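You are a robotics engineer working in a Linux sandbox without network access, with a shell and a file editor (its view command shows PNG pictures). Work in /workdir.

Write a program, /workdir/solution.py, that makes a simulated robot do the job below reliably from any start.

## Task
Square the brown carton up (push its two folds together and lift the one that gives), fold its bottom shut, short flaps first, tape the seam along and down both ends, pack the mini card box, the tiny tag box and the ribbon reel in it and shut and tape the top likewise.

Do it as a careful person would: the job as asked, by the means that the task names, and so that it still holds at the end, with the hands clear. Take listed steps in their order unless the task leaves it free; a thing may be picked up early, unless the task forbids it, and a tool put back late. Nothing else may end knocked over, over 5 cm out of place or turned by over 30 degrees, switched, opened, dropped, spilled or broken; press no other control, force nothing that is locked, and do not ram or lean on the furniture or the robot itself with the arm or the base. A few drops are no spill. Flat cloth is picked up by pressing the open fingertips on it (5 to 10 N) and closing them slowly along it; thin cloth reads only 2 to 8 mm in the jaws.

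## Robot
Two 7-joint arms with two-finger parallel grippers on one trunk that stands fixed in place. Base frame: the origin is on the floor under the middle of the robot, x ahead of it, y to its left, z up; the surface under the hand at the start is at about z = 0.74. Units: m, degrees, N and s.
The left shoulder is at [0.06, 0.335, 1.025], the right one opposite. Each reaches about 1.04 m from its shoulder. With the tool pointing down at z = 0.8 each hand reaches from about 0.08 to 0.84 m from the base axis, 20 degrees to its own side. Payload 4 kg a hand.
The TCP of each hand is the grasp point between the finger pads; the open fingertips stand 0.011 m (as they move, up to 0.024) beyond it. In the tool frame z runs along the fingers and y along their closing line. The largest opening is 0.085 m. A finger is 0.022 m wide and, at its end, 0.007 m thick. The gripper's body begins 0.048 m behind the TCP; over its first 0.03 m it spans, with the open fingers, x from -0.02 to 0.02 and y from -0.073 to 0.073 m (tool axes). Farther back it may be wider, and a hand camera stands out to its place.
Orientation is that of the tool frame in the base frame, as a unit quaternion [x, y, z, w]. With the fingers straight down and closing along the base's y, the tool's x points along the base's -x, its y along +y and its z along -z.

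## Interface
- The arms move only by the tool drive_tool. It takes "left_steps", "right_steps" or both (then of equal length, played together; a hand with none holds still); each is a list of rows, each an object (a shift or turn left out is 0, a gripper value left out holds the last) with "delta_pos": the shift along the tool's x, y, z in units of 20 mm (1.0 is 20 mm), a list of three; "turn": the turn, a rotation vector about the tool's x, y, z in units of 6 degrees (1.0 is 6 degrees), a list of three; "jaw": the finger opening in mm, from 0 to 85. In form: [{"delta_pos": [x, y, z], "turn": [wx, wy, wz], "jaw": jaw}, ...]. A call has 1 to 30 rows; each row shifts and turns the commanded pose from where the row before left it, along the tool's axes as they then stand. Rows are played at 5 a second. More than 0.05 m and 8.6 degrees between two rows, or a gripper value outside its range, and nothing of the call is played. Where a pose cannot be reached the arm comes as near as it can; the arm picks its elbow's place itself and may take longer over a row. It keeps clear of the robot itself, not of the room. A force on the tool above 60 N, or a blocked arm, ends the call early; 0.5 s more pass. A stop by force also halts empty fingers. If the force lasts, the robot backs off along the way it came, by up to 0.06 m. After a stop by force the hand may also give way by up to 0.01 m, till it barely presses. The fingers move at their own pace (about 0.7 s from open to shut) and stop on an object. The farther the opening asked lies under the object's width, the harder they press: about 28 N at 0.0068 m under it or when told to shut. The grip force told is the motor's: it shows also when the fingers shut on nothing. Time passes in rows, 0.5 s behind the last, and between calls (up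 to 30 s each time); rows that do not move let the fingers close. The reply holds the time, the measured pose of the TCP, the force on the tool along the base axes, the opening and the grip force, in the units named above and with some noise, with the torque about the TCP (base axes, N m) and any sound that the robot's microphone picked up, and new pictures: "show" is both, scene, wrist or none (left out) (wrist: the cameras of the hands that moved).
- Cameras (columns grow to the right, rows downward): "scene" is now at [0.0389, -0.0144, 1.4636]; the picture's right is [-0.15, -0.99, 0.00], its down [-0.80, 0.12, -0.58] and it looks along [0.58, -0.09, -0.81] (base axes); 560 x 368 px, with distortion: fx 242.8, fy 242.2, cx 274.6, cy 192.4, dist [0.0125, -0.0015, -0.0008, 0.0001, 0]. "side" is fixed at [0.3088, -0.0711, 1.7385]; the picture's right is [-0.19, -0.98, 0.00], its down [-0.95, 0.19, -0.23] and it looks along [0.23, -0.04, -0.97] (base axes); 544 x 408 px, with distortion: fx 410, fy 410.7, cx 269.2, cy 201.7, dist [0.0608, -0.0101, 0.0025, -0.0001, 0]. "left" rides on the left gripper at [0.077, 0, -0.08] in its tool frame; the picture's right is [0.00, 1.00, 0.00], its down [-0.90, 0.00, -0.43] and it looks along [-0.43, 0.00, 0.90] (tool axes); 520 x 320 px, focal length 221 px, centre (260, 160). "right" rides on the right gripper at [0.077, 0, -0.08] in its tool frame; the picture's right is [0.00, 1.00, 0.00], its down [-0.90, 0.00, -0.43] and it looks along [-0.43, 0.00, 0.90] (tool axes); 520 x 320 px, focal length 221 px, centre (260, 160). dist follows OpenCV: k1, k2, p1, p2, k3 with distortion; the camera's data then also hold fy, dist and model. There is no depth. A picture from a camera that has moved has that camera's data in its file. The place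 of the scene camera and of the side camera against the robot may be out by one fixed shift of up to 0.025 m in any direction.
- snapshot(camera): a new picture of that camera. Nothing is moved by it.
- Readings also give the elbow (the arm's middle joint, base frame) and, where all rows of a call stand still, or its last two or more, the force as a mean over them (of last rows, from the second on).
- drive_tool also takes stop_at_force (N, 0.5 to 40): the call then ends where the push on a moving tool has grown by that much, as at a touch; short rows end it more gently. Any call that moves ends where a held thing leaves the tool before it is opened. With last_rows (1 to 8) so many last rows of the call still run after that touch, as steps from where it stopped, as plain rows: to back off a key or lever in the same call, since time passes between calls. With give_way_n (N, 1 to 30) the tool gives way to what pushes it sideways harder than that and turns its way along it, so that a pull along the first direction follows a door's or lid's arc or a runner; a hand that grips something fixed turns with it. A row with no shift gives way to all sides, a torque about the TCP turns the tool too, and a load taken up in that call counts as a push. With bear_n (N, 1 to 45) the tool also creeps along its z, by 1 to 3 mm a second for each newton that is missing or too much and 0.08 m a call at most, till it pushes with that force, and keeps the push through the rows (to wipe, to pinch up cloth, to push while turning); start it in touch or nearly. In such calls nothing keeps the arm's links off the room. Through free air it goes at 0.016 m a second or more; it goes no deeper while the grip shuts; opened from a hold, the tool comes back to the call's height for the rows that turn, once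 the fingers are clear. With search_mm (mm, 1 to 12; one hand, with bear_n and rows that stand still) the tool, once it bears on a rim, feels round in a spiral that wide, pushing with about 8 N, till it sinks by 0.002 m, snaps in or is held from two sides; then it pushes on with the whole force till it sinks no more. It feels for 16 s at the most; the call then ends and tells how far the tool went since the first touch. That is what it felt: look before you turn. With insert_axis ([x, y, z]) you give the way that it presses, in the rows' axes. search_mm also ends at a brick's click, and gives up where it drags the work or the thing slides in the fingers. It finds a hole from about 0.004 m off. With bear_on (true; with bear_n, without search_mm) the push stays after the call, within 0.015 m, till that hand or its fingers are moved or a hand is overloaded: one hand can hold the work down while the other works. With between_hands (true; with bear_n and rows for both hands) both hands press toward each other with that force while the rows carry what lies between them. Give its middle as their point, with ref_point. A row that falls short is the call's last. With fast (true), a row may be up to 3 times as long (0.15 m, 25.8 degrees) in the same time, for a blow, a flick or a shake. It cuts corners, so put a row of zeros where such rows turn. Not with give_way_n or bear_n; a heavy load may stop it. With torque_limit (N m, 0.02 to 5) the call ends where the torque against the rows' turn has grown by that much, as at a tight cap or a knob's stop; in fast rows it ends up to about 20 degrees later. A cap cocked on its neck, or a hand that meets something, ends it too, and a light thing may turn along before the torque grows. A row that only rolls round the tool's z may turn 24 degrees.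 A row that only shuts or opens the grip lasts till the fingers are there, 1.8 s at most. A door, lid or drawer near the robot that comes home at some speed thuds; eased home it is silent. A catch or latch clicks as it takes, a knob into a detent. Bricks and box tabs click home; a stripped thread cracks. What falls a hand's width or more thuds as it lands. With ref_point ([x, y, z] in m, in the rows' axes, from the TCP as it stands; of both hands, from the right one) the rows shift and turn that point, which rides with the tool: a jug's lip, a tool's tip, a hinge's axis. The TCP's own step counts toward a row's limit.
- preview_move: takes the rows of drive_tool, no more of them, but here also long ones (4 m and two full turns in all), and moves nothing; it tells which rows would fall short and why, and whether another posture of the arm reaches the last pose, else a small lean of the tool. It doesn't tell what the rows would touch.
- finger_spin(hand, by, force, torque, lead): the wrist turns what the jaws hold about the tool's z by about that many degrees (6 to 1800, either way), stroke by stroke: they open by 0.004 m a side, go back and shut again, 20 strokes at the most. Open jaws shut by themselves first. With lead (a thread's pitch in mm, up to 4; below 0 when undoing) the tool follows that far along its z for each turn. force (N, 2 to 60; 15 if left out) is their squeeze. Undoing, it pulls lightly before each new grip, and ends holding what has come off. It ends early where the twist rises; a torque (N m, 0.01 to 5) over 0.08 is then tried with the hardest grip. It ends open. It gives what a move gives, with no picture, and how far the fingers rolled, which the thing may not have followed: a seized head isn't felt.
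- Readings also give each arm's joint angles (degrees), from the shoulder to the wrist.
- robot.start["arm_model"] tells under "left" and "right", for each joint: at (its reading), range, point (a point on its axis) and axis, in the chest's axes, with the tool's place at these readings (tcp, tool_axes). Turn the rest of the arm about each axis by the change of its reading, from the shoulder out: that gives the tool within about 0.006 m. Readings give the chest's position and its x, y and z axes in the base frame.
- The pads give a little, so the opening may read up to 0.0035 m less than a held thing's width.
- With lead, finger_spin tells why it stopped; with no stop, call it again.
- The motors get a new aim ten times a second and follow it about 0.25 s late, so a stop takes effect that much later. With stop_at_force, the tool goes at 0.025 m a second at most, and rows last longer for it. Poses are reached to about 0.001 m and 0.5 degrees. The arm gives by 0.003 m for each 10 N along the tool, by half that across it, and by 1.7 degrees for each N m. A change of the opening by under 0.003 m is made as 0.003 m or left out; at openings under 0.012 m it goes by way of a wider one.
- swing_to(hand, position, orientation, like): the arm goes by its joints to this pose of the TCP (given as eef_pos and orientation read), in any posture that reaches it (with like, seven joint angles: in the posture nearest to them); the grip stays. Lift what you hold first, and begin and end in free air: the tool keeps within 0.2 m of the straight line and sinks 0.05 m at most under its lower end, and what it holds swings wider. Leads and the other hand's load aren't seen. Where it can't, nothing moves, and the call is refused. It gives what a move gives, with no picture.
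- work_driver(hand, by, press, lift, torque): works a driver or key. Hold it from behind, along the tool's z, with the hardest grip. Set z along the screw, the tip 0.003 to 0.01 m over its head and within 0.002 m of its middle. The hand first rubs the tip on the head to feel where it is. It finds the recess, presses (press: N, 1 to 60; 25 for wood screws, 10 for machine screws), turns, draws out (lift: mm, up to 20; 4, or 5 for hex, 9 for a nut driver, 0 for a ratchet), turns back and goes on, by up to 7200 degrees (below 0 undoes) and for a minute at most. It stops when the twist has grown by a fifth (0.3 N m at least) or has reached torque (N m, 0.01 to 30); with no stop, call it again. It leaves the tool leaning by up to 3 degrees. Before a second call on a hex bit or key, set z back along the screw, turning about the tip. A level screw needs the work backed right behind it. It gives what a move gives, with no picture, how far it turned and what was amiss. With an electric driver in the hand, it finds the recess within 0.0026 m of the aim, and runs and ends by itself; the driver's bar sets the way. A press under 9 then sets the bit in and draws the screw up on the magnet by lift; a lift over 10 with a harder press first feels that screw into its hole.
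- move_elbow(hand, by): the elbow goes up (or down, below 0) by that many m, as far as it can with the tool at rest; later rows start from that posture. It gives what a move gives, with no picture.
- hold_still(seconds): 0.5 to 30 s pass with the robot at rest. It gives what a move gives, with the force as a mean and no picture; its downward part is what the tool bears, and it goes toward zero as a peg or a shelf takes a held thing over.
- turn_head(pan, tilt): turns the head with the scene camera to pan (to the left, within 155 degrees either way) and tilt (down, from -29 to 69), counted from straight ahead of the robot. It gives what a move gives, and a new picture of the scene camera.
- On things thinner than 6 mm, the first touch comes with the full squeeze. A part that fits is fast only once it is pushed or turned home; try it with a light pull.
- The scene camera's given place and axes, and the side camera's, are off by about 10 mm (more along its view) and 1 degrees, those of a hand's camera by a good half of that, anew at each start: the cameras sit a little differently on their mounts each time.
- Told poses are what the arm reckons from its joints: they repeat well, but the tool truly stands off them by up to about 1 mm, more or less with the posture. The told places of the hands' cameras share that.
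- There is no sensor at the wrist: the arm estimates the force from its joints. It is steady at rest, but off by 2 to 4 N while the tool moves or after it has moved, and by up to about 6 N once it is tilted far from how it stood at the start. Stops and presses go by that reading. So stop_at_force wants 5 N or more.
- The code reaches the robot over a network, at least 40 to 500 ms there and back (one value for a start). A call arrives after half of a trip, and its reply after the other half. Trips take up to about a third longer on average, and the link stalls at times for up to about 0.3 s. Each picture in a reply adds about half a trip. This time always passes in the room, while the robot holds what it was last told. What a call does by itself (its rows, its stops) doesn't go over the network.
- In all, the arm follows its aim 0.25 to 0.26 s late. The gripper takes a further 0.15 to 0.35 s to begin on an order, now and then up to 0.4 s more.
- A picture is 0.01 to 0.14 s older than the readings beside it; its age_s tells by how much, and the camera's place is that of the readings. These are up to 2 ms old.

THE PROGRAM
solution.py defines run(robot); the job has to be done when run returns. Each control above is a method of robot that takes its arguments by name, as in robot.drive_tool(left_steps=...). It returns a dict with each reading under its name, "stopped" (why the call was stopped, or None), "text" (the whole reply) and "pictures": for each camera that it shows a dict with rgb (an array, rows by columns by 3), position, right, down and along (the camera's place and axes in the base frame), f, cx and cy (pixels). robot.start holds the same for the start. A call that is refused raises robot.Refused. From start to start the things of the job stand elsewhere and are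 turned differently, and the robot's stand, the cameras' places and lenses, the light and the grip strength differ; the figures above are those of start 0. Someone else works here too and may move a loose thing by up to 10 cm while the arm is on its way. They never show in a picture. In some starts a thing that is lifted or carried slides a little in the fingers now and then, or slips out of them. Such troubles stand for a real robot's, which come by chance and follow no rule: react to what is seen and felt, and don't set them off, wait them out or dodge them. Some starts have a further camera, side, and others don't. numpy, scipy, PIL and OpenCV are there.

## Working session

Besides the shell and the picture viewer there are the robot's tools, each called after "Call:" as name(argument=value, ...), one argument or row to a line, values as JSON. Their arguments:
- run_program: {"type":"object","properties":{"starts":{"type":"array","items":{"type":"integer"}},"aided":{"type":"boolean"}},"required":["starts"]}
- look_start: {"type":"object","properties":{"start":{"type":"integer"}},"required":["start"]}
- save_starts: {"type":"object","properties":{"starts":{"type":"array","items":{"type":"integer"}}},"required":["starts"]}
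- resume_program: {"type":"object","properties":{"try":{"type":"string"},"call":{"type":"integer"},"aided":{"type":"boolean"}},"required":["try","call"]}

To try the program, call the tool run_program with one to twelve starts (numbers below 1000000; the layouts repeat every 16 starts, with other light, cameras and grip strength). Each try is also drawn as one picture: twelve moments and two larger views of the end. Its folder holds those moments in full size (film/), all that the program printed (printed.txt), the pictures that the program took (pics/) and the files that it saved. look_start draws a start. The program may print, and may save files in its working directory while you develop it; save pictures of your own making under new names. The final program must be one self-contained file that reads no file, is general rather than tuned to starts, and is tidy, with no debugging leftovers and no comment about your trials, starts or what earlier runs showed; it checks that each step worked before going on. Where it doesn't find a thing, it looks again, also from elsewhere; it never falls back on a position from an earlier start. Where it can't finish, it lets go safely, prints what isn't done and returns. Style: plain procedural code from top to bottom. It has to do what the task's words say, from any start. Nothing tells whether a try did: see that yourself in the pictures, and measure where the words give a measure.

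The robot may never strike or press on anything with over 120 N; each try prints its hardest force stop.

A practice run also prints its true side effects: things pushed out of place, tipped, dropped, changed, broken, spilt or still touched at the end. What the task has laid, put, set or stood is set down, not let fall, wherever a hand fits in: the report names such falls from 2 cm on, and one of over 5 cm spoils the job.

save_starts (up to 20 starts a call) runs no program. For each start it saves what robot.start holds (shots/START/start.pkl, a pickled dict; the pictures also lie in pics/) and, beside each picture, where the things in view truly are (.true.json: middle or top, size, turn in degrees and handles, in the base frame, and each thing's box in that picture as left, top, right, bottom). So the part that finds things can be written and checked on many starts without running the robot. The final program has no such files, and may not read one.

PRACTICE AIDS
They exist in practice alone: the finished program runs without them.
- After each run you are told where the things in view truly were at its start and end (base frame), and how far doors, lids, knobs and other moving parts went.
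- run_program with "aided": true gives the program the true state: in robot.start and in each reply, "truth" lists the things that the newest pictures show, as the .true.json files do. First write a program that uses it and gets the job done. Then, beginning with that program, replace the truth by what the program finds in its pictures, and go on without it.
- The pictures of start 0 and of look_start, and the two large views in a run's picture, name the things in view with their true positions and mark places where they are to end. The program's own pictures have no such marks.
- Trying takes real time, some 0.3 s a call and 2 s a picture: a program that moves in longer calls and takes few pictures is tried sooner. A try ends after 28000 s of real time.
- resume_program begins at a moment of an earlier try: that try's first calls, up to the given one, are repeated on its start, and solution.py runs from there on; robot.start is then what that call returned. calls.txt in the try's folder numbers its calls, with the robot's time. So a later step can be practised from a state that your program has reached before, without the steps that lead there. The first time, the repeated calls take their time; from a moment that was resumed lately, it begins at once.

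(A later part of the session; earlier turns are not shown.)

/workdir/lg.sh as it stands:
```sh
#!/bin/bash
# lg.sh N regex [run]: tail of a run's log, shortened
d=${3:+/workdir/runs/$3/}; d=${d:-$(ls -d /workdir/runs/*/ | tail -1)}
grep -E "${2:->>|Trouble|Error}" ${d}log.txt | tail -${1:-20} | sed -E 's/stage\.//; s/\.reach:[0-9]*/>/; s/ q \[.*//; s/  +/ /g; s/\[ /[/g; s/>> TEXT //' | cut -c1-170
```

Call:
run_program(
  starts=[0,2,3,7,10,11,12,15],
  aided=true,
)

```text
start 0: the program ran to its end; ended at 927 s after 293 calls; force stops 0; side effects: none; picture: runs/050_start0/film.png
truly, at the start (base frame, m): brown carton middle [0.481, -0.077, 0.742], turned -83.0 degrees; mini card box middle [0.633, 0.079, 0.756], turned 9.0 degrees; brown carton inside top [0.442, -0.082, 0.811], turned -83.0 degrees; tiny tag box middle [0.503, 0.1, 0.754], turned 144.0 degrees; ribbon reel middle [0.764, 0.078, 0.753], turned -167.0 degrees; brown carton back top flap middle [0.576, -0.202, 0.75], turned to 0.0 degrees (shut 90.0, open 0.0); brown carton back wall middle [0.497, -0.211, 0.75], turned to 178.0 degrees (shut 90.0, open 0.0); brown carton back bottom flap middle [0.417, -0.221, 0.75], turned to 0.0 degrees (shut 90.0, open 0.0); red tape gun middle [0.538, -0.52, 0.769], turned 5.0 degrees; brown carton front top flap middle [0.56, -0.068, 0.742], turned to 0.0 degrees (shut 90.0, open 0.0); brown carton left top flap middle [0.553, -0.041, 0.748], turned to 0.0 degrees (shut 90.0, open 0.0); brown carton left wall middle [0.478, -0.05, 0.748], turned to 2.0 degrees (shut 90.0, open 0.0); brown carton front bottom flap middle [0.401, -0.087, 0.742], turned to 0.0 degrees (shut 90.0, open 0.0); carton leaflet middle [0.878, -0.221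, 0.873], turned -81.0 degrees; brown carton left bottom flap middle [0.402, -0.059, 0.748], turned to 0.0 degrees (shut 90.0, open 0.0)
truly, at the end (base frame, m): brown carton middle [0.437, -0.086, 0.854], turned -156.0 degrees; mini card box middle [0.633, 0.079, 0.756], turned 9.0 degrees; brown carton inside top [0.465, -0.15, 0.894], turned -156.0 degrees; tiny tag box middle [0.503, 0.1, 0.754], turned 144.0 degrees; ribbon reel middle [0.764, 0.078, 0.753], turned -167.0 degrees; red tape gun middle [0.538, -0.52, 0.769], turned 5.0 degrees; brown carton back bottom flap middle [0.487, -0.215, 0.934], turned to 1.5 degrees (shut 90.0, open 0.0)
truly, parts that move: brown carton back top flap turns from 90 (shut) to 0 (open) degrees: 0 at the start, -1.4 to 2.5 on the way, -0.2 at the end; brown carton back wall turns from 90 (shut) to 0 (open) degrees: 178 at the start, 45 to 178 on the way, 92.9 at the end; brown carton back bottom flap turns from 90 (shut) to 0 (open) degrees: 0 at the start, -1 to 1.8 on the way, 1.5 at the end; brown carton front top flap turns from 90 (shut) to 0 (open) degrees: 0 at the start, 0 to 3.3 on the way, 2.3 at the end; brown carton left top flap turns from 90 (shut) to 0 (open) degrees: 0 at the start, 0 to 0 on the way, -0 at the end; brown carton left wall turns from 90 (shut) to 0 (open) degrees: 2 at the start, 2 to 135 on the way, 87.1 at the end; brown carton front bottom flap turns from 90 (shut) to 0 (open) degrees: 0 at the start, -1.5 to 90.3 on the way, 53.1 at the end; brown carton left bottom flap turns from 90 (shut) to 0 (open) degrees: 0 at the start, 0 to 145.4 on the way, 89.3 at the end
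fold_flaps: the look after it shows it undone
fold_flaps: the look after it shows it undone
fold_flaps: the look after it shows it undone
fold_flaps: the look after it shows it undone
fold_flaps: the look after it shows it undone
Given up: fold_flaps failed 5 times. Not done: shut and tape its bottom, pack the three things, shut and tape its top.

start 2: the program ran to its end; ended at 1013 s after 340 calls; force stops 0; side effects: none; picture: runs/050_start2/film.png
truly, at the start (base frame, m): brown carton middle [0.425, -0.061, 0.742], turned -102.0 degrees; mini card box middle [0.477, 0.156, 0.756], turned -95.0 degrees; brown carton inside top [0.387, -0.053, 0.811], turned -102.0 degrees; tiny tag box middle [0.382, 0.114, 0.754], turned 128.0 degrees; ribbon reel middle [0.593, 0.057, 0.753], turned -128.0 degrees; brown carton back top flap middle [0.477, -0.209, 0.75], turned to 0.0 degrees (shut 90.0, open 0.0); brown carton back wall middle [0.398, -0.193, 0.75], turned to 178.0 degrees (shut 90.0, open 0.0); brown carton front top flap middle [0.504, -0.077, 0.742], turned to 0.0 degrees (shut 90.0, open 0.0); brown carton left top flap middle [0.506, -0.049, 0.748], turned to 0.0 degrees (shut 90.0, open 0.0); brown carton left wall middle [0.431, -0.034, 0.748], turned to 2.0 degrees (shut 90.0, open 0.0); red tape gun middle [0.462, -0.389, 0.769], turned 16.0 degrees; brown carton back bottom flap middle [0.32, -0.177, 0.75], turned to 0.0 degrees (shut 90.0, open 0.0); carton leaflet middle [0.793, -0.14, 0.873], turned -88.0 degrees; brown carton front bottom flap middle [0.347, -0.045, 0.742], turned to 0.0 degrees (shut 90.0, open 0.0); brown carton left bottom flap middle [0.356, -0.018, 0.748], turned to 0.0 degrees (shut 90.0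, open 0.0)
truly, at the end (base frame, m): brown carton middle [0.454, -0.122, 0.854], turned -151.0 degrees; mini card box middle [0.477, 0.156, 0.756], turned -95.0 degrees; brown carton inside top [0.487, -0.183, 0.894], turned -151.0 degrees; tiny tag box middle [0.382, 0.114, 0.754], turned 128.0 degrees; ribbon reel middle [0.593, 0.057, 0.753], turned -128.0 degrees; red tape gun middle [0.452, -0.426, 0.827], turned -158.0 degrees; brown carton right bottom flap middle [0.431, -0.216, 0.892], turned to 96.2 degrees (shut 90.0, open 0.0); brown carton right wall middle [0.4, -0.232, 0.854], turned to 87.4 degrees (shut 90.0, open 0.0); brown carton back bottom flap middle [0.499, -0.216, 0.899], turned to 90.3 degrees (shut 90.0, open 0.0)
truly, parts that move: brown carton back top flap turns from 90 (shut) to 0 (open) degrees: 0 at the start, -1.8 to 4.7 on the way, 1.9 at the end; brown carton back wall turns from 90 (shut) to 0 (open) degrees: 178 at the start, 45 to 178 on the way, 92.6 at the end; brown carton front top flap turns from 90 (shut) to 0 (open) degrees: 0 at the start, 0 to 16.8 on the way, 5.1 at the end; brown carton left top flap turns from 90 (shut) to 0 (open) degrees: 0 at the start, 0 to 0 on the way, -0 at the end; brown carton left wall turns from 90 (shut) to 0 (open) degrees: 2 at the start, 2 to 135 on the way, 87.4 at the end; brown carton back bottom flap turns from 90 (shut) to 0 (open) degrees: 0 at the start, -0.7 to 90.4 on the way, 90.3 at the end; brown carton front bottom flap turns from 90 (shut) to 0 (open) degrees: 0 at the start, -1.5 to 90.4 on the way, 90.4 at the end; brown carton left bottom flap turns from 90 (shut) to 0 (open) degrees: 0 at the start, 0 to 141.2 on the way, 90 at the end
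fold_flaps: the look after it shows it undone
tape_seam: the carton has been moved
tape_seam: the tape gun has slipped out of the fingers
tape_seam: the tape gun is nowhere to be seen
tape_seam: the tape gun is nowhere to be seen
tape_seam: the tape gun is nowhere to be seen
Given up: tape_seam failed 5 times. Not done: shut and tape its bottom, pack the three things, shut and tape its top.

start 3: the program ran to its end; ended at 1833 s after 631 calls; force stops 0; side effects: none; picture: runs/050_start3/film.png
truly, at the start (base frame, m): brown carton middle [0.522, -0.14, 0.742], turned -103.0 degrees; mini card box middle [0.583, 0.125, 0.756], turned -124.0 degrees; brown carton inside top [0.483, -0.132, 0.811], turned -103.0 degrees; tiny tag box middle [0.589, 0.014, 0.754], turned 173.0 degrees; ribbon reel middle [0.68, 0.147, 0.753], turned 22.0 degrees; brown carton back bottom flap middle [0.414, -0.254, 0.75], turned to 0.0 degrees (shut 90.0, open 0.0); brown carton back wall middle [0.492, -0.272, 0.75], turned to 178.0 degrees (shut 90.0, open 0.0); brown carton front bottom flap middle [0.444, -0.122, 0.742], turned to 0.0 degrees (shut 90.0, open 0.0); brown carton left bottom flap middle [0.454, -0.096, 0.748], turned to 0.0 degrees (shut 90.0, open 0.0); brown carton left wall middle [0.528, -0.113, 0.748], turned to 2.0 degrees (shut 90.0, open 0.0); brown carton back top flap middle [0.57, -0.29, 0.75], turned to 0.0 degrees (shut 90.0, open 0.0); brown carton left top flap middle [0.602, -0.13, 0.748], turned to 0.0 degrees (shut 90.0, open 0.0); brown carton front top flap middle [0.6, -0.158, 0.742], turned to 0.0 degrees (shut 90.0, open 0.0); red tape gun middle [0.511, -0.479, 0.769], turned 0.0 degrees
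truly, at the end (base frame, m): brown carton middle [0.459, -0.164, 0.787], turned 28.0 degrees; mini card box middle [0.554, -0.201, 0.763], turned -61.0 degrees; tiny tag box middle [0.439, -0.264, 0.761], turned -61.0 degrees; ribbon reel middle [0.494, -0.233, 0.758], turned 3.0 degrees; red tape gun middle [0.506, -0.474, 0.769], turned 2.0 degrees; brown carton left top flap middle [0.437, -0.253, 0.829], turned to 90.0 degrees (shut 90.0, open 0.0)
truly, parts that move: brown carton back bottom flap turns from 90 (shut) to 0 (open) degrees: 0 at the start, -0.9 to 90.5 on the way, 90 at the end; brown carton back wall turns from 90 (shut) to 0 (open) degrees: 178 at the start, 45 to 178 on the way, 91.8 at the end; brown carton front bottom flap turns from 90 (shut) to 0 (open) degrees: 0 at the start, -1.5 to 90.4 on the way, 90 at the end; brown carton left bottom flap turns from 90 (shut) to 0 (open) degrees: 0 at the start, 0 to 141.8 on the way, 89.7 at the end; brown carton left wall turns from 90 (shut) to 0 (open) degrees: 2 at the start, 2 to 135 on the way, 88.2 at the end; brown carton back top flap turns from 90 (shut) to 0 (open) degrees: 0 at the start, -50.9 to 90 on the way, 89.8 at the end; brown carton left top flap turns from 90 (shut) to 0 (open) degrees: 0 at the start, 0 to 140.7 on the way, 90 at the end; brown carton front top flap turns from 90 (shut) to 0 (open) degrees: 0 at the start, -43.9 to 90.4 on the way, 90.4 at the end
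fold_flaps: the look after it shows it undone
fold_flaps: the look after it shows it undone
tape_seam: the carton has been moved
tape_seam: the carton has been moved

start 7: the program ran to its end; ended at 1954 s after 617 calls; force stops 0; side effects: none; picture: runs/050_start7/film.png
truly, at the start (base frame, m): brown carton middle [0.41, -0.111, 0.742], turned -85.0 degrees; mini card box middle [0.454, 0.067, 0.756], turned 16.0 degrees; brown carton inside top [0.371, -0.114, 0.811], turned -85.0 degrees; tiny tag box middle [0.328, 0.102, 0.754], turned 166.0 degrees; ribbon reel middle [0.526, 0.162, 0.753], turned -142.0 degrees; brown carton back top flap middle [0.503, -0.237, 0.75], turned to 0.0 degrees (shut 90.0, open 0.0); brown carton back wall middle [0.423, -0.245, 0.75], turned to 178.0 degrees (shut 90.0, open 0.0); red tape gun middle [0.411, -0.478, 0.769], turned -19.0 degrees; brown carton back bottom flap middle [0.344, -0.252, 0.75], turned to 0.0 degrees (shut 90.0, open 0.0); brown carton front top flap middle [0.49, -0.103, 0.742], turned to 0.0 degrees (shut 90.0, open 0.0); brown carton left top flap middle [0.484, -0.076, 0.748], turned to 0.0 degrees (shut 90.0, open 0.0); carton leaflet middle [0.699, -0.041, 0.873], turned -94.0 degrees; brown carton left wall middle [0.408, -0.083, 0.748], turned to 2.0 degrees (shut 90.0, open 0.0); brown carton front bottom flap middle [0.331, -0.118, 0.742], turned to 0.0 degrees (shut 90.0, open 0.0); brown carton left bottom flap middle [0.332, -0.09, 0.748], turned to 0.0 degrees (shut 90.0, open 0.0)
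truly, at the end (base frame, m): brown carton middle [0.397, -0.058, 0.787], turned 41.0 degrees; mini card box middle [0.499, -0.07, 0.763], turned 134.0 degrees; brown carton inside top [0.442, -0.11, 0.748], turned 41.0 degrees; tiny tag box middle [0.397, -0.159, 0.761], turned -48.0 degrees; ribbon reel middle [0.449, -0.116, 0.757], turned -147.0 degrees; red tape gun middle [0.421, -0.486, 0.769], turned -15.0 degrees; yellow t-shirt middle [0.614, -0.717, 0.777], its own corners (two of the hem, then the upper outer ends) [[0.628, -0.765, 0.745], [0.568, -0.748, 0.746], [0.527, -0.719, 0.745], [0.627, -0.682, 0.746]], the middle of its top edge [0.568, -0.735, 0.791], 18% lying open; t-shirt basket middle [0.602, -0.72, 0.772], turned 0.0 degrees
truly, parts that move: brown carton back top flap turns from 90 (shut) to 0 (open) degrees: 0 at the start, -48.4 to 90.4 on the way, 90.1 at the end; brown carton back wall turns from 90 (shut) to 0 (open) degrees: 178 at the start, 45 to 178 on the way, 91.9 at the end; brown carton back bottom flap turns from 90 (shut) to 0 (open) degrees: 0 at the start, -0.4 to 90.4 on the way, 90 at the end; brown carton front top flap turns from 90 (shut) to 0 (open) degrees: 0 at the start, -46.7 to 90.4 on the way, 90.4 at the end; brown carton left top flap turns from 90 (shut) to 0 (open) degrees: 0 at the start, 0 to 140.9 on the way, 90 at the end; brown carton left wall turns from 90 (shut) to 0 (open) degrees: 2 at the start, 2 to 135 on the way, 88.1 at the end; brown carton front bottom flap turns from 90 (shut) to 0 (open) degrees: 0 at the start, -1.5 to 90.4 on the way, 90 at the end; brown carton left bottom flap turns from 90 (shut) to 0 (open) degrees: 0 at the start, 0 to 142.6 on the way, 89.7 at the end
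fold_flaps: the look after it shows it undone
fold_flaps: the look after it shows it undone
tape_seam: the carton has been moved
tape_seam: the look after it shows it undone

start 10: the program ran to its end; ended at 2059 s after 677 calls; force stops 0; side effects: none; picture: runs/050_start10/film.png
truly, at the start (base frame, m): brown carton middle [0.35, -0.141, 0.742], turned -105.0 degrees; mini card box middle [0.457, 0.054, 0.756], turned 99.0 degrees; brown carton inside top [0.311, -0.131, 0.811], turned -105.0 degrees; tiny tag box middle [0.327, 0.035, 0.754], turned 113.0 degrees; ribbon reel middle [0.627, 0.103, 0.753], turned 5.0 degrees; carton leaflet middle [0.702, -0.2, 0.873], turned -85.0 degrees; brown carton back top flap middle [0.393, -0.291, 0.75], turned to 0.0 degrees (shut 90.0, open 0.0); brown carton front top flap middle [0.427, -0.161, 0.742], turned to 0.0 degrees (shut 90.0, open 0.0); brown carton left top flap middle [0.43, -0.133, 0.748], turned to 0.0 degrees (shut 90.0, open 0.0); red tape gun middle [0.402, -0.506, 0.769], turned 13.0 degrees; brown carton back wall middle [0.316, -0.271, 0.75], turned to 178.0 degrees (shut 90.0, open 0.0); brown carton left wall middle [0.357, -0.114, 0.748], turned to 2.0 degrees (shut 90.0, open 0.0); brown carton left bottom flap middle [0.283, -0.095, 0.748], turned to 0.0 degrees (shut 90.0, open 0.0); brown carton back bottom flap middle [0.238, -0.251, 0.75], turned to 0.0 degrees (shut 90.0, open 0.0); brown carton front bottom flap middle [0.272, -0.121, 0.742], turned to 0.0 degrees (shut 90.0, open 0.0)
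truly, at the end (base frame, m): brown carton middle [0.394, -0.094, 0.787], turned 34.0 degrees; mini card box middle [0.493, -0.117, 0.763], turned 126.0 degrees; brown carton inside top [0.433, -0.151, 0.748], turned 34.0 degrees; tiny tag box middle [0.384, -0.193, 0.761], turned 127.0 degrees; ribbon reel middle [0.44, -0.158, 0.757], turned -8.0 degrees; red tape gun middle [0.417, -0.504, 0.769], turned 14.0 degrees; yellow t-shirt middle [0.614, -0.767, 0.777], its own corners (two of the hem, then the upper outer ends) [[0.628, -0.816, 0.745], [0.568, -0.798, 0.746], [0.527, -0.769, 0.745], [0.627, -0.732, 0.746]], the middle of its top edge [0.568, -0.785, 0.791], 18% lying open; t-shirt basket middle [0.602, -0.77, 0.772], turned 0.0 degrees
truly, parts that move: brown carton back top flap turns from 90 (shut) to 0 (open) degrees: 0 at the start, -49.8 to 90.4 on the way, 90.1 at the end; brown carton front top flap turns from 90 (shut) to 0 (open) degrees: 0 at the start, -46.9 to 90.4 on the way, 90.4 at the end; brown carton left top flap turns from 90 (shut) to 0 (open) degrees: 0 at the start, 0 to 140.9 on the way, 90 at the end; brown carton back wall turns from 90 (shut) to 0 (open) degrees: 178 at the start, 45 to 178 on the way, 92 at the end; brown carton left wall turns from 90 (shut) to 0 (open) degrees: 2 at the start, 2 to 135 on the way, 88 at the end; brown carton left bottom flap turns from 90 (shut) to 0 (open) degrees: 0 at the start, 0 to 146.8 on the way, 89.7 at the end; brown carton back bottom flap turns from 90 (shut) to 0 (open) degrees: 0 at the start, -1.4 to 90.4 on the way, 90 at the end; brown carton front bottom flap turns from 90 (shut) to 0 (open) degrees: 0 at the start, -1.5 to 90.4 on the way, 90 at the end
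fold_flaps: the look after it shows it undone
fold_flaps: the look after it shows it undone
fold_flaps: the look after it shows it undone
fold_flaps: the look after it shows it undone
tape_seam: the tape gun has slipped out of the fingers
tape_seam: the carton has been moved

start 11: the program ran to its end; ended at 1024 s after 311 calls; force stops 0; side effects: none; picture: runs/050_start11/film.png
truly, at the start (base frame, m): brown carton middle [0.502, -0.164, 0.742], turned -100.0 degrees; mini card box middle [0.521, 0.003, 0.756], turned -85.0 degrees; brown carton inside top [0.463, -0.157, 0.811], turned -100.0 degrees; tiny tag box middle [0.622, 0.082, 0.754], turned -178.0 degrees; ribbon reel middle [0.635, -0.028, 0.753], turned 131.0 degrees; brown carton back top flap middle [0.557, -0.311, 0.75], turned to 0.0 degrees (shut 90.0, open 0.0); brown carton back wall middle [0.478, -0.296, 0.75], turned to 178.0 degrees (shut 90.0, open 0.0); brown carton back bottom flap middle [0.4, -0.282, 0.75], turned to 0.0 degrees (shut 90.0, open 0.0); brown carton front top flap middle [0.581, -0.178, 0.742], turned to 0.0 degrees (shut 90.0, open 0.0); red tape gun middle [0.571, -0.515, 0.769], turned -5.0 degrees; brown carton left top flap middle [0.582, -0.15, 0.748], turned to 0.0 degrees (shut 90.0, open 0.0); brown carton left wall middle [0.507, -0.136, 0.748], turned to 2.0 degrees (shut 90.0, open 0.0); brown carton front bottom flap middle [0.424, -0.149, 0.742], turned to 0.0 degrees (shut 90.0, open 0.0); brown carton left bottom flap middle [0.432, -0.123, 0.748], turned to 0.0 degrees (shut 90.0, open 0.0); carton leaflet middle [0.83, -0.191, 0.873], turned -83.0 degrees
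truly, at the end (base frame, m): brown carton middle [0.435, -0.085, 0.854], turned -155.0 degrees; mini card box middle [0.521, 0.003, 0.756], turned -85.0 degrees; brown carton inside top [0.464, -0.148, 0.894], turned -155.0 degrees; tiny tag box middle [0.622, 0.082, 0.754], turned -178.0 degrees; ribbon reel middle [0.635, -0.028, 0.753], turned 131.0 degrees; red tape gun middle [0.571, -0.515, 0.769], turned -5.0 degrees; brown carton back bottom flap middle [0.487, -0.213, 0.934], turned to 1.4 degrees (shut 90.0, open 0.0)
truly, parts that move: brown carton back top flap turns from 90 (shut) to 0 (open) degrees: 0 at the start, -1.5 to 2.5 on the way, -0.4 at the end; brown carton back wall turns from 90 (shut) to 0 (open) degrees: 178 at the start, 45 to 178 on the way, 92.9 at the end; brown carton back bottom flap turns from 90 (shut) to 0 (open) degrees: 0 at the start, -1.5 to 1.9 on the way, 1.4 at the end; brown carton front top flap turns from 90 (shut) to 0 (open) degrees: 0 at the start, 0 to 3.4 on the way, 2.6 at the end; brown carton left top flap turns from 90 (shut) to 0 (open) degrees: 0 at the start, 0 to 0 on the way, -0 at the end; brown carton left wall turns from 90 (shut) to 0 (open) degrees: 2 at the start, 2 to 135 on the way, 87.1 at the end; brown carton front bottom flap turns from 90 (shut) to 0 (open) degrees: 0 at the start, -1.5 to 90.3 on the way, 53.1 at the end; brown carton left bottom flap turns from 90 (shut) to 0 (open) degrees: 0 at the start, 0 to 148.8 on the way, 90 at the end
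fold_flaps: the look after it shows it undone
fold_flaps: the look after it shows it undone
fold_flaps: the look after it shows it undone
fold_flaps: the look after it shows it undone
fold_flaps: the look after it shows it undone
Given up: fold_flaps failed 5 times. Not done: shut and tape its bottom, pack the three things, shut and tape its top.

start 12: the program ran to its end; ended at 1021 s after 311 calls; force stops 0; side effects: none; picture: runs/050_start12/film.png
truly, at the start (base frame, m): brown carton middle [0.467, -0.086, 0.742], turned -20.0 degrees; mini card box middle [0.54, 0.098, 0.756], turned 113.0 degrees; brown carton inside top [0.453, -0.124, 0.811], turned -20.0 degrees; tiny tag box middle [0.347, 0.106, 0.754], turned 89.0 degrees; ribbon reel middle [0.652, 0.126, 0.753], turned 51.0 degrees; brown carton back bottom flap middle [0.565, -0.208, 0.75], turned to 0.0 degrees (shut 90.0, open 0.0); brown carton front bottom flap middle [0.439, -0.162, 0.742], turned to 0.0 degrees (shut 90.0, open 0.0); brown carton left bottom flap middle [0.414, -0.148, 0.748], turned to 0.0 degrees (shut 90.0, open 0.0); brown carton back wall middle [0.593, -0.133, 0.75], turned to 178.0 degrees (shut 90.0, open 0.0); brown carton left wall middle [0.441, -0.077, 0.748], turned to 2.0 degrees (shut 90.0, open 0.0); red tape gun middle [0.557, -0.462, 0.769], turned -17.0 degrees; brown carton left top flap middle [0.467, -0.005, 0.748], turned to 0.0 degrees (shut 90.0, open 0.0); brown carton back top flap middle [0.621, -0.058, 0.75], turned to 0.0 degrees (shut 90.0, open 0.0); brown carton front top flap middle [0.494, -0.011, 0.742], turned to 0.0 degrees (shut 90.0, open 0.0)
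truly, at the end (base frame, m): brown carton middle [0.436, -0.083, 0.854], turned -156.0 degrees; mini card box middle [0.547, 0.101, 0.756], turned 122.0 degrees; brown carton inside top [0.465, -0.147, 0.894], turned -156.0 degrees; tiny tag box middle [0.347, 0.106, 0.754], turned 89.0 degrees; ribbon reel middle [0.652, 0.126, 0.753], turned 51.0 degrees; red tape gun middle [0.557, -0.462, 0.769], turned -17.0 degrees; brown carton back bottom flap middle [0.487, -0.212, 0.934], turned to 1.5 degrees (shut 90.0, open 0.0)
truly, parts that move: brown carton back bottom flap turns from 90 (shut) to 0 (open) degrees: 0 at the start, -0.4 to 1.8 on the way, 1.5 at the end; brown carton front bottom flap turns from 90 (shut) to 0 (open) degrees: 0 at the start, -1.5 to 90.3 on the way, 53.1 at the end; brown carton left bottom flap turns from 90 (shut) to 0 (open) degrees: 0 at the start, 0 to 142.7 on the way, 88.6 at the end; brown carton back wall turns from 90 (shut) to 0 (open) degrees: 178 at the start, 45 to 178 on the way, 92.9 at the end; brown carton left wall turns from 90 (shut) to 0 (open) degrees: 2 at the start, 2 to 135 on the way, 87.1 at the end; brown carton left top flap turns from 90 (shut) to 0 (open) degrees: 0 at the start, 0 to 0 on the way, -0 at the end; brown carton back top flap turns from 90 (shut) to 0 (open) degrees: 0 at the start, -1.4 to 1.7 on the way, -0.2 at the end; brown carton front top flap turns from 90 (shut) to 0 (open) degrees: 0 at the start, 0 to 2.7 on the way, 1.5 at the end
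fold_flaps: the look after it shows it undone
fold_flaps: the look after it shows it undone
fold_flaps: the look after it shows it undone
fold_flaps: the look after it shows it undone
fold_flaps: the look after it shows it undone
Given up: fold_flaps failed 5 times. Not done: shut and tape its bottom, pack the three things, shut and tape its top.

start 15: the program ran to its end; ended at 1225 s after 398 calls; force stops 0; side effects: none; picture: runs/050_start15/film.png
truly, at the start (base frame, m): brown carton middle [0.502, -0.161, 0.742], turned -112.0 degrees; mini card box middle [0.484, 0.086, 0.756], turned 90.0 degrees; brown carton inside top [0.465, -0.146, 0.811], turned -112.0 degrees; tiny tag box middle [0.373, 0.076, 0.754], turned -65.0 degrees; ribbon reel middle [0.676, 0.113, 0.753], turned 144.0 degrees; brown carton back wall middle [0.45, -0.286, 0.75], turned to 178.0 degrees (shut 90.0, open 0.0); brown carton back top flap middle [0.524, -0.316, 0.75], turned to 0.0 degrees (shut 90.0, open 0.0); brown carton back bottom flap middle [0.376, -0.255, 0.75], turned to 0.0 degrees (shut 90.0, open 0.0); brown carton left wall middle [0.512, -0.135, 0.748], turned to 2.0 degrees (shut 90.0, open 0.0); brown carton front top flap middle [0.576, -0.191, 0.742], turned to 0.0 degrees (shut 90.0, open 0.0); brown carton left top flap middle [0.583, -0.164, 0.748], turned to 0.0 degrees (shut 90.0, open 0.0); brown carton front bottom flap middle [0.428, -0.13, 0.742], turned to 0.0 degrees (shut 90.0, open 0.0); brown carton left bottom flap middle [0.442, -0.106, 0.748], turned to 0.0 degrees (shut 90.0, open 0.0); red tape gun middle [0.485, -0.491, 0.769], turned -8.0 degrees; carton leaflet middle [0.865, -0.207, 0.873], turned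 -73.0 degrees
truly, at the end (base frame, m): brown carton middle [0.466, -0.145, 0.854], turned -156.0 degrees; mini card box middle [0.484, 0.086, 0.756], turned 90.0 degrees; brown carton inside top [0.494, -0.208, 0.894], turned -156.0 degrees; tiny tag box middle [0.373, 0.076, 0.754], turned -65.0 degrees; ribbon reel middle [0.676, 0.113, 0.753], turned 144.0 degrees; brown carton back bottom flap middle [0.509, -0.255, 0.927], turned to 37.3 degrees (shut 90.0, open 0.0); brown carton right bottom flap middle [0.435, -0.237, 0.893], turned to 94.0 degrees (shut 90.0, open 0.0); brown carton right wall middle [0.403, -0.249, 0.854], turned to 87.3 degrees (shut 90.0, open 0.0); brown carton back wall middle [0.517, -0.274, 0.854], turned to 92.7 degrees (shut 90.0, open 0.0); red tape gun middle [0.491, -0.331, 0.767], turned 15.0 degrees
truly, parts that move: brown carton back wall turns from 90 (shut) to 0 (open) degrees: 178 at the start, 45 to 178 on the way, 92.7 at the end; brown carton back top flap turns from 90 (shut) to 0 (open) degrees: 0 at the start, -1.9 to 2.3 on the way, 0.7 at the end; brown carton back bottom flap turns from 90 (shut) to 0 (open) degrees: 0 at the start, -0.7 to 65.7 on the way, 37.3 at the end; brown carton left wall turns from 90 (shut) to 0 (open) degrees: 2 at the start, 2 to 135 on the way, 87.3 at the end; brown carton front top flap turns from 90 (shut) to 0 (open) degrees: 0 at the start, 0 to 13.9 on the way, 1.9 at the end; brown carton left top flap turns from 90 (shut) to 0 (open) degrees: 0 at the start, 0 to 0 on the way, -0 at the end; brown carton front bottom flap turns from 90 (shut) to 0 (open) degrees: 0 at the start, -1.5 to 90.4 on the way, 51.2 at the end; brown carton left bottom flap turns from 90 (shut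) to 0 (open) degrees: 0 at the start, 0 to 143.6 on the way, 88.5 at the end
fold_flaps: the look after it shows it undone
fold_flaps: the look after it shows it undone
fold_flaps: the look after it shows it undone
tape_seam: the tape gun has slipped out of the fingers
tape_seam: the tape gun is nowhere to be seen
tape_seam: the tape gun is nowhere to be seen
tape_seam: the tape gun is nowhere to be seen
tape_seam: the tape gun is nowhere to be seen
Given up: tape_seam failed 5 times. Not done: shut and tape its bottom, pack the three things, shut and tape its top.
```

```bash
cd /workdir; ./lg.sh 200 '>>' 050_start0 | sed -n '8,30p'; ./lg.sh 500 'fold_long' 050_start0 | head -24
```

```text
>> #67 t261 box lyi [0.496 -0.195] y-83 a92 [] s0.30 d [-1 17] 0 | e [2 -1] 0 -0 
>> == #67 t261 stand_up
>> glance stand_up here 198/686 there 198/686 d [-1 0] 0.0 e [1 -2]
>> #86 t313 box inv [0.491 -0.212] y275 a87 [1 0 0 1] s0.29 d [0 -1] 0 | e [2 -1] 0 -0 
>> == #86 t313 put_in_place
>> glance put_in_place here 164/746 there 164/746 d [-1 -1] -0.4 e [1 -2]
>> #98 t336 box inv [0.493 -0.213] y204 a88 [0 1 -1 1] s0.28 d [3 -2] 0 | e [2 -2] 0 0 
>> == #98 t336 fold_flaps
>> glance here 154/513 there 154/513 d [-1 1] 0.4 e [1 -1]
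>> #111 t388 box inv [0.492 -0.204] y201 a88 [92 84 -2 -1] s0.33 d [-2 9] -3 | e [1 -1] 0 0 lb=88 rb=94
>> glance here 257/805 there 257/805 d [0 0] 0.2 e [1 -1]
>> #131 t460 box inv [0.468 -0.143] y202 a87 [91 87 48 2] s0.35 d [-24 61] 0 | e [1 -1] -0 0 fb=51 lb=89 rb=94
>> !!! #131 fold_flaps: the look after it shows it undone
>> #135 t468 box inv [0.467 -0.142] y202 a87 [92 87 50 1] s0.33 d [0 1] 0 | e [1 0] -0 0 fb=51 lb=89 rb=94
>> glance put_in_place here 219/781 there 219/781 d [-1 0] 0.2 e [0 0]
>> #151 t505 box inv [0.491 -0.211] y204 a87 [92 87 50 1] s0.33 d [0 0] 0 | e [1 0] 0 0 fb=50 lb=89 rb=94
>> glance here 246/781 there 246/781 d [-1 0] 0.3 e [0 0]
>> #172 t576 box inv [0.464 -0.152] y204 a87 [90 87 49 2] s0.35 d [-27 59] 0 | e [2 -1] 0 0 fb=53 ft=2 lb=89 rb=94
>> !!! #172 fold_flaps: the look after it shows it undone
>> #177 t585 box inv [0.463 -0.15 ] y204 a87 [92 86 53 1] s0.34 d [-1 1] 0 | e [1 0] 0 0 fb=53 ft=2 lb=89 rb=94
>> glance put_in_place here 213/779 there 213/779 d [-1 0] 0.2 e [0 0]
>> #192 t620 box inv [0.49 -0.211] y204 a87 [92 87 52 1] s0.34 d [-1 0] 0 | e [1 1] 0 0 fb=52 ft=3 lb=89 rb=94
>> glance here 230/785 there 230/785 d [-1 0] 0.3 e [0 0]
 #112 t397 fold_long_flaps> l [0.449 -0.096 1.018] e [0 0 0] 0.2 F [2 -1 1] T [0.3 -0.1 -0.3] g0.0
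 #113 swing fold_long_flaps> right [-39. 46. -64. 58. 10. 100. -84.] [-38. 44. -59. 59. 7. 100. -81.]
 #114 t405 fold_long_flaps> r [0.534 -0.313 1.018] e [0 0 -1] 0.1 F [1 4 1] T [-0.6 -0.1 0. ] g0.0
 #118 t411 .fold_long_flaps:1397 l [0.451 -0.101 0.957] e [0 0 0] 0.3 F [2 0 3] T [0.3 0.2 0. ] g0.0
 #118 t411 .fold_long_flaps:1397 r [0.539 -0.326 0.906] e [-1 1 0] 0.2 F [2 3 0] T [-0.6 0.2 0.1] g0.0
 #119 t413 .fold_long_flaps:1398 r [0.524 -0.289 0.906] e [-1 0 0] 0.2 F [2 1 0] T [-0.3 0.2 0. ] g0.0
 #120 t417 .fold_long_flaps:1399 l [0.479 -0.173 0.929] e [0 0 3] 0.4 F [-1 1 7] T [0.6 0. 0.1] g0.0
 #121 t418 .fold_long_flaps:1402 l [0.48 -0.174 0.923] e [0 0 4] 0.4 F [0 -1 8] T [0.7 0.1 0.3] g0.0
 #122 t420 .fold_long_flaps:1403 r [0.532 -0.308 0.959] e [0 1 0] 0.1 F [1 3 0] T [-0.3 0. -0.1] g0.0
 #123 t424 .fold_long_flaps:1404 r [0.5 -0.228 0.924] e [-1 0 0] 0.1 F [2 0 1] T [-0.2 0. -0.1] g0.0
 #125 t449 .fold_long_flaps:1406 l [0.429 -0.045 1.038] e [0 1 0] 0.4 F [2 -5 2] T [0.8 0.1 -0.1] g0.0
 #125 t449 .fold_long_flaps:1406 r [0.554 -0.363 1.039] e [0 1 0] 0.1 F [0 1 -1] T [-0.2 0. 0. ] g0.0
 #152 swing fold_long_flaps> left [28. 14. -15. 96. -21. 35. -52.] [29. 14. -14. 96. -22. 35. -51.]
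 #153 t516 fold_long_flaps> l [0.444 -0.105 1.018] e [0 0 0] 0.1 F [2 -2 2] T [0.4 0.2 -0. ] g0.0
 #154 swing fold_long_flaps> right [-38. 46. -64. 57. 11. 102. -82.] [-37. 45. -59. 57. 8. 102. -80.]
 #155 t523 fold_long_flaps> r [0.538 -0.316 1.019] e [0 1 0] 0.1 F [1 2 0] T [-0.2 -0.1 -0.1] g0.0
 #159 t529 .fold_long_flaps:1397 l [0.465 -0.154 0.964] e [0 0 0] 0.1 F [0 -1 3] T [0.3 0.3 -0. ] g0.0
 #159 t529 .fold_long_flaps:1397 r [0.544 -0.331 0.906] e [0 0 0] 0.1 F [1 2 1] T [-0.3 -0.1 -0. ] g0.0
 #160 t531 .fold_long_flaps:1398 r [0.528 -0.294 0.906] e [0 0 -1] 0.1 F [1 2 0] T [-0.3 -0. 0. ] g0.0
 #161 t534 .fold_long_flaps:1399 l [0.477 -0.181 0.928] e [0 0 1] 0.3 F [2 1 8] T [0.4 0.3 -0. ] g0.0
 #162 t534 .fold_long_flaps:1402 l [0.478 -0.181 0.922] e [0 0 3] 0.3 F [1 1 10] T [0.4 0.4 -0. ] g0.0
 #163 t536 .fold_long_flaps:1403 r [0.536 -0.312 0.96 ] e [0 0 1] 0.3 F [1 2 0] T [-0.4 -0. -0. ] g0.0
 #164 t541 .fold_long_flaps:1404 r [0.501 -0.234 0.924] e [0 0 1] 0.2 F [2 1 1] T [-0.4 0.1 0. ] g0.0
 #166 t565 .fold_long_flaps:1406 l [0.421 -0.056 1.038] e [0 0 0] 0.1 F [2 -2 2] T [0.5 0.1 -0.3] g0.0
```

```bash
cd /workdir; ./lg.sh 200 '>>' 050_start3 | sed -n '8,200p'
```

```text
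>> #45 t130 box lyi [0.467 -0.206] y-103 a2 [] s0.26 d [0 0] -0 | e [-2 0] -0 0 
>> glance here 157/546 there 157/546 d [0 -1] -0.1 e [-2 -1]
>> #85 t304 box lyi [0.456 -0.254] y-103 a92 [] s0.25 d [5 17] -0 | e [-2 1] -0 -1 
>> == #85 t304 stand_up
>> glance stand_up here 197/746 there 197/746 d [1 -1] 0.2 e [-2 0]
>> #105 t359 box inv [0.489 -0.211] y276 a87 [1 0 0 1] s0.26 d [-1 0] 1 | e [0 0] 0 -0 
>> == #105 t359 put_in_place
>> glance put_in_place here 195/745 there 195/745 d [0 -1] 0.1 e [0 -1]
>> #117 t385 box inv [0.49 -0.213] y205 a87 [1 0 0 0] s0.26 d [0 -2] 1 | e [0 -1] 1 -0 
>> == #117 t385 fold_flaps
>> glance here 173/589 there 173/589 d [-1 0] -0.1 e [-1 0]
>> #130 t440 box inv [0.49 -0.201] y202 a88 [100 84 -2 -1] s0.31 d [-1 12] -3 | e [-1 0] -0 -0 lb=86 rb=97
>> glance here 252/829 there 252/829 d [0 0] 0.3 e [-1 1]
>> #150 t514 box inv [0.465 -0.141] y202 a88 [98 88 49 2] s0.31 d [-25 61] 1 | e [-1 0] 0 0 fb=51 lb=88 rb=96
>> !!! #150 fold_flaps: the look after it shows it undone
>> #154 t521 box inv [0.465 -0.14 ] y203 a87 [99 87 52 1] s0.30 d [0 1] 0 | e [-1 1] 1 0 fb=51 lb=88 rb=96
>> glance put_in_place here 245/816 there 245/816 d [0 0] 0.1 e [-1 2]
>> #171 t559 box inv [0.49 -0.21] y204 a87 [98 86 52 0] s0.31 d [0 0] -0 | e [-1 2] 1 -0 fb=51 ft=2 lb=89 rb=96
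>> glance here 238/808 there 238/808 d [0 0] 0.2 e [-1 2]
>> #192 t632 box inv [0.462 -0.15 ] y204 a87 [99 87 51 1] s0.30 d [-27 60] 1 | e [-1 0] 0 0 fb=53 lb=89 rb=96
>> !!! #192 fold_flaps: the look after it shows it undone
>> #197 t642 box inv [0.461 -0.148] y204 a88 [97 86 84 0] s0.30 d [-1 2] -0 | e [-2 2] 0 0 fb=53 lb=89 rb=96
>> glance put_in_place here 215/854 there 215/854 d [1 0] -0.0 e [-1 2]
>> #213 t681 box inv [0.489 -0.208] y205 a87 [98 85 77 -1] s0.30 d [-1 3] 1 | e [-2 3] 1 0 fb=53 lb=89 rb=96
>> glance here 220/850 there 220/850 d [1 0] -0.1 e [-1 2]
>> #233 t751 box inv [0.481 -0.191] y204 a87 [93 86 49 38] s0.31 d [-8 17] -0 | e [-1 0] 0 0 bb=38 fb=52 ft=6 lb=89 rb=96
>> == #233 t751 tape_seam
>> glance put_in_place here 221/796 there 221/796 d [-1 1] -0.4 e [-1 1]
>> #249 t789 box inv [0.49 -0.211] y204 a87 [92 85 50 37] s0.31 d [0 0] 0 | e [0 1] 0 0 bb=38 fb=52 ft=7 lb=89 rb=96
>> #251 tape gun s0.40 m0.71 [0.511 -0.479] y0 e [0 0] 0
>> again s0.40
>> #261 held s0.39 [-61. -16. -2.] 37 e [-0. 3. -0.]
>> #264 t827 box inv [0.49 -0.211] y204 a87 [92 85 50 37] s0.30 d [0 0] -0 | e [0 1] 0 0 bb=38 fb=52 ft=7 lb=89 rb=96
>> glance here 10/464 there 60/455 MOVED ?
>> !!! #270 tape_seam: the carton has been moved
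>> #279 tape gun s0.41 m0.72 [0.509 -0.477] y1 e [0 2] 0
>> #284 t882 box inv [0.496 -0.227] y207 a87 [97 87 72 42] s0.29 d [6 -16] 3 | e [-1 2] 0 0 bb=44 fb=53 ft=7 lb=89 rb=96
>> #287 tape gun s0.42 m0.72 [0.509 -0.477] y1 e [0 2] 0
>> again s0.42
>> #297 held s0.39 [-61. -17. -2.] 36 e [1. 1. 0.]
>> #300 t918 box inv [0.496 -0.227] y207 a87 [97 89 56 43] s0.30 d [0 0] -0 | e [-1 2] 0 0 bb=44 fb=53 ft=7 lb=89 rb=96
>> glance here 25/448 there 135/456 MOVED ?
>> !!! #305 tape_seam: the carton has been moved
>> #314 tape gun s0.41 m0.73 [0.507 -0.477] y2 e [-1 1] 1
>> #319 t970 box inv [0.491 -0.243] y199 a87 [93 89 54 50] s0.29 d [-4 -16] -8 | e [0 1] 0 0 bb=51 fb=53 ft=7 lb=89 rb=96
>> glance put_in_place here 201/780 there 201/780 d [-1 0] -0.6 e [-1 1]
>> #334 t1006 box inv [0.49 -0.21] y204 a87 [96 86 52 50] s0.31 d [0 0] 0 | e [-1 1] 0 0 bb=51 fb=53 ft=7 lb=89 rb=96
>> #336 tape gun s0.41 m0.72 [0.508 -0.477] y2 e [0 1] 1
>> again s0.41
>> #348 held s0.40 [-61. -16. -2.] 36 e [0. 2. 0.]
>> #351 t1045 box inv [0.49 -0.21] y204 a88 [98 86 52 50] s0.31 d [0 0] -0 | e [-1 1] -0 0 bb=51 fb=53 ft=7 lb=89 rb=96
>> glance here 142/450 there 142/450 d [2 -1] 0.2 e [1 0]
>> #358 held s0.42 [-61. -17. -2.] 35 e [-0. 2. 0.]
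>> press 5.1
>> #370 held s0.41 [-61. -17. -2.] 34 e [-0. 2. 0.]
>> press 3.9
>> press 4.3
>> press 5.2
>> #389 tape gun s0.39 m0.71 [0.509 -0.474] y2 e [1 2] 1
>> #395 t1161 box inv [0.496 -0.207] y205 a87 [90 90 90 90] TAPED s0.24 d [4 4] 1 | e [-2 2] 0 -0 bb=90 fb=90 ft=7 lb=90 rb=96
>> == #395 t1161 return_gun
>> == #395 t1161 turn_over
>> glance turn_over here 167/785 there 167/785 d [0 0] 0.4 e [-2 2]
>> #418 t1239 box upr [0.489 -0.211] y205 a92 [1 0 5 2] r s0.31 d [-1 -1] 1 | e [-1 -1] -0 -0 bb=90 fb=90 ft=6 lb=90 rb=94
>> == #418 t1239 spread_long_flaps
>> glance here 276/988 there 276/988 d [0 1] 0.1 e [-2 0]
>> #438 t1299 box upr [0.487 -0.209] y204 a93 [1 0 -20 -26] s0.33 d [-2 3] -1 | e [0 0] 0 -0 bb=90 bt=-26 fb=90 ft=-21 lb=90 rb=94
>> == #438 t1299 pack mini card box -1
>> #440 mini card box s0.39 m0.80 [0.583 0.126] y56 e [0 1] -0
>> again s0.26
>> glance here 214/784 there 214/784 d [0 1] 0.0 e [0 1]
>> #461 t1356 box upr [0.486 -0.209] y204 a93 [1 0 -21 -25] m s0.31 d [0 -1] -0 | e [-1 0] -0 0 bb=90 bt=-26 fb=90 ft=-21 lb=90 rb=90
>> == #461 t1356 pack tiny tag box 1
>> #463 tiny tag box s0.34 m0.81 [0.59 0.014] y-7 e [1 0] 0
>> again s0.21
>> glance here 226/803 there 226/802 d [-2 1] 0.1 e [-2 0]
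>> #486 t1417 box upr [0.486 -0.209] y204 a93 [1 0 -21 -26] mt s0.32 d [2 -1] -0 | e [-1 0] -0 0 bb=90 bt=-26 fb=90 ft=-21 lb=90 rb=90
>> == #486 t1417 pack ribbon reel 0
>> glance pack here 236/701 there 236/701 d [0 1] 0.1 e [-1 1]
>> #498 ribbon reel s0.27 m0.98 [0.679 0.148] y0 e [-1 1] -0
>> again s0.31
>> glance here 195/639 there 195/639 d [1 4] 0.7 e [0 1]
>> #520 t1494 box upr [0.489 -0.201] y204 a93 [1 1 -21 -25] mtr s0.28 d [1 4] -0 | e [1 0] 0 0 bb=90 bt=-26 fb=90 ft=-21 lb=90 rb=90
>> == #520 t1494 put_in_place
>> == #520 t1494 fold_flaps
>> glance here 153/495 there 153/495 d [-1 0] 0.4 e [0 0]
>> #533 t1554 box upr [0.49 -0.203] y207 a93 [85 83 -20 -26] mr s0.36 d [1 -2] 2 | e [-1 -1] -0 0 bb=90 bt=-26 fb=90 ft=-21 lb=90 lt=85 rb=90 rt=82
>> glance here 238/664 there 238/664 d [-1 2] 0.4 e [-2 1]
>> #553 t1628 box upr [0.469 -0.159] y206 a91 [90 86 51 35] s0.32 d [-21 44] -1 | e [-1 0] -0 -0 bb=90 bt=36 fb=90 ft=53 lb=90 lt=88 rb=90 rt=87
>> == #553 t1628 tape_seam
>> glance put_in_place here 201/677 there 201/677 d [0 1] 0.5 e [-1 1]
>> #569 t1674 box upr [0.491 -0.21 ] y204 a92 [87 84 50 36] s0.37 d [1 1] -0 | e [-1 0] -0 -0 bb=90 bt=36 fb=90 ft=53 lb=90 lt=88 rb=90 rt=87
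>> #571 tape gun s0.41 m0.72 [0.508 -0.474] y2 e [0 2] 1
>> again s0.41
>> #581 held s0.39 [-61. -17. -3.] 36 e [1. 1. -0.]
>> #584 t1710 box upr [0.49 -0.21] y204 a92 [87 84 50 36] s0.36 d [0 0] 0 | e [-1 0] -0 -0 bb=90 bt=36 fb=90 ft=53 lb=90 lt=88 rb=90 rt=87
>> glance here 22/462 there 127/461 d [3 -10] 4.5 e [-2 -1]
>> #592 held s0.42 [-61. -17. -2.] 35 e [-1. 1. 1.]
>> press 5.7
>> #604 held s0.41 [-61. -17. -2.] 34 e [-1. 3. -1.]
>> press 5.5
>> press 5.3
>> press 5.2
>> #622 tape gun s0.39 m0.68 [0.507 -0.473] y3 e [1 1] 1
>> #628 t1823 box upr [0.491 -0.223] y208 a93 [90 90 90 90] TAPED s0.29 d [-2 -3] -0 | e [-2 1] 0 1 bb=90 bt=90 fb=90 ft=90 lb=90 lt=90 rb=90 rt=90
>> == #628 t1823 return_gun
>> END real 3539 s card [0.554, -0.201, 0.763] y-61 t0 | tag [0.439, -0.264, 0.761] y-61 t0 | reel [0.494, -0.233, 0.758] y3 t4 | tape [0.506, -0.474, 0.769] y2 t0 bb=90 
```

```bash
cd /workdir; ls old; ls runs/050_start0 runs/050_start0/film; sed -n 108,128p runs/050_start0/calls.txt | cut -c1-150
```

```text
devlog_ctx9.py
mock.py
p1_move.py
p2_stub.py
p3_job.py
p3_job_ctx9.py
v1.py
v2.py
v3.py
v4.py
vdev.py
runs/050_start0:
calls.txt
dump.pkl
film
film.png
log.txt
pics
printed.txt
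solution.py
state_28.pkl
state_67.pkl
state_86.pkl
state_98.pkl

runs/050_start0/film:
00_0s.png
01_35s.png
02_105s.png
03_167s.png
04_312s.png
05_388s.png
06_561s.png
07_677s.png
08_736s.png
09_806s.png
10_865s.png
11_927s.png
108 384.7 s drive_tool
109 388.1 s drive_tool
110 388.1 s snapshot
111 389.2 s snapshot
112 397.2 s drive_tool
113 403.5 s swing_to
114 404.6 s drive_tool
115 404.6 s snapshot
116 405.5 s snapshot
117 406.6 s snapshot
118 411.2 s drive_tool
119 412.8 s drive_tool
120 417.1 s drive_tool
121 418.1 s drive_tool
122 420.0 s drive_tool
123 424.4 s drive_tool
124 444.9 s hold_still
125 448.9 s drive_tool
126 450.1 s drive_tool
127 455.8 s swing_to
128 456.5 s drive_tool
```

```bash
cd /workdir; grep -l "def fold_long" old/* *.py; for d in runs/04*; do echo $d $(grep -c fold_long $d/log.txt 2>/dev/null); done | tr '\n' ';'
```

```text
old/p3_job.py
old/p3_job_ctx9.py
p3_job.py
solution.py
runs/040_start101 10;runs/040_start103 10;runs/040_start106 11;runs/041_start106 0;runs/042_start103 0;runs/042_start106 0;runs/043_start101 22;runs/043_start103 11;runs/043_start106 10;runs/044_start101 0;runs/045_start101 11;runs/046_start101 45;runs/047_start101 30;runs/049_start0 0;runs/049_start10 0;runs/049_start11 0;runs/049_start12 0;runs/049_start15 0;runs/049_start2 0;runs/049_start3 0;runs/049_start7 0;
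```

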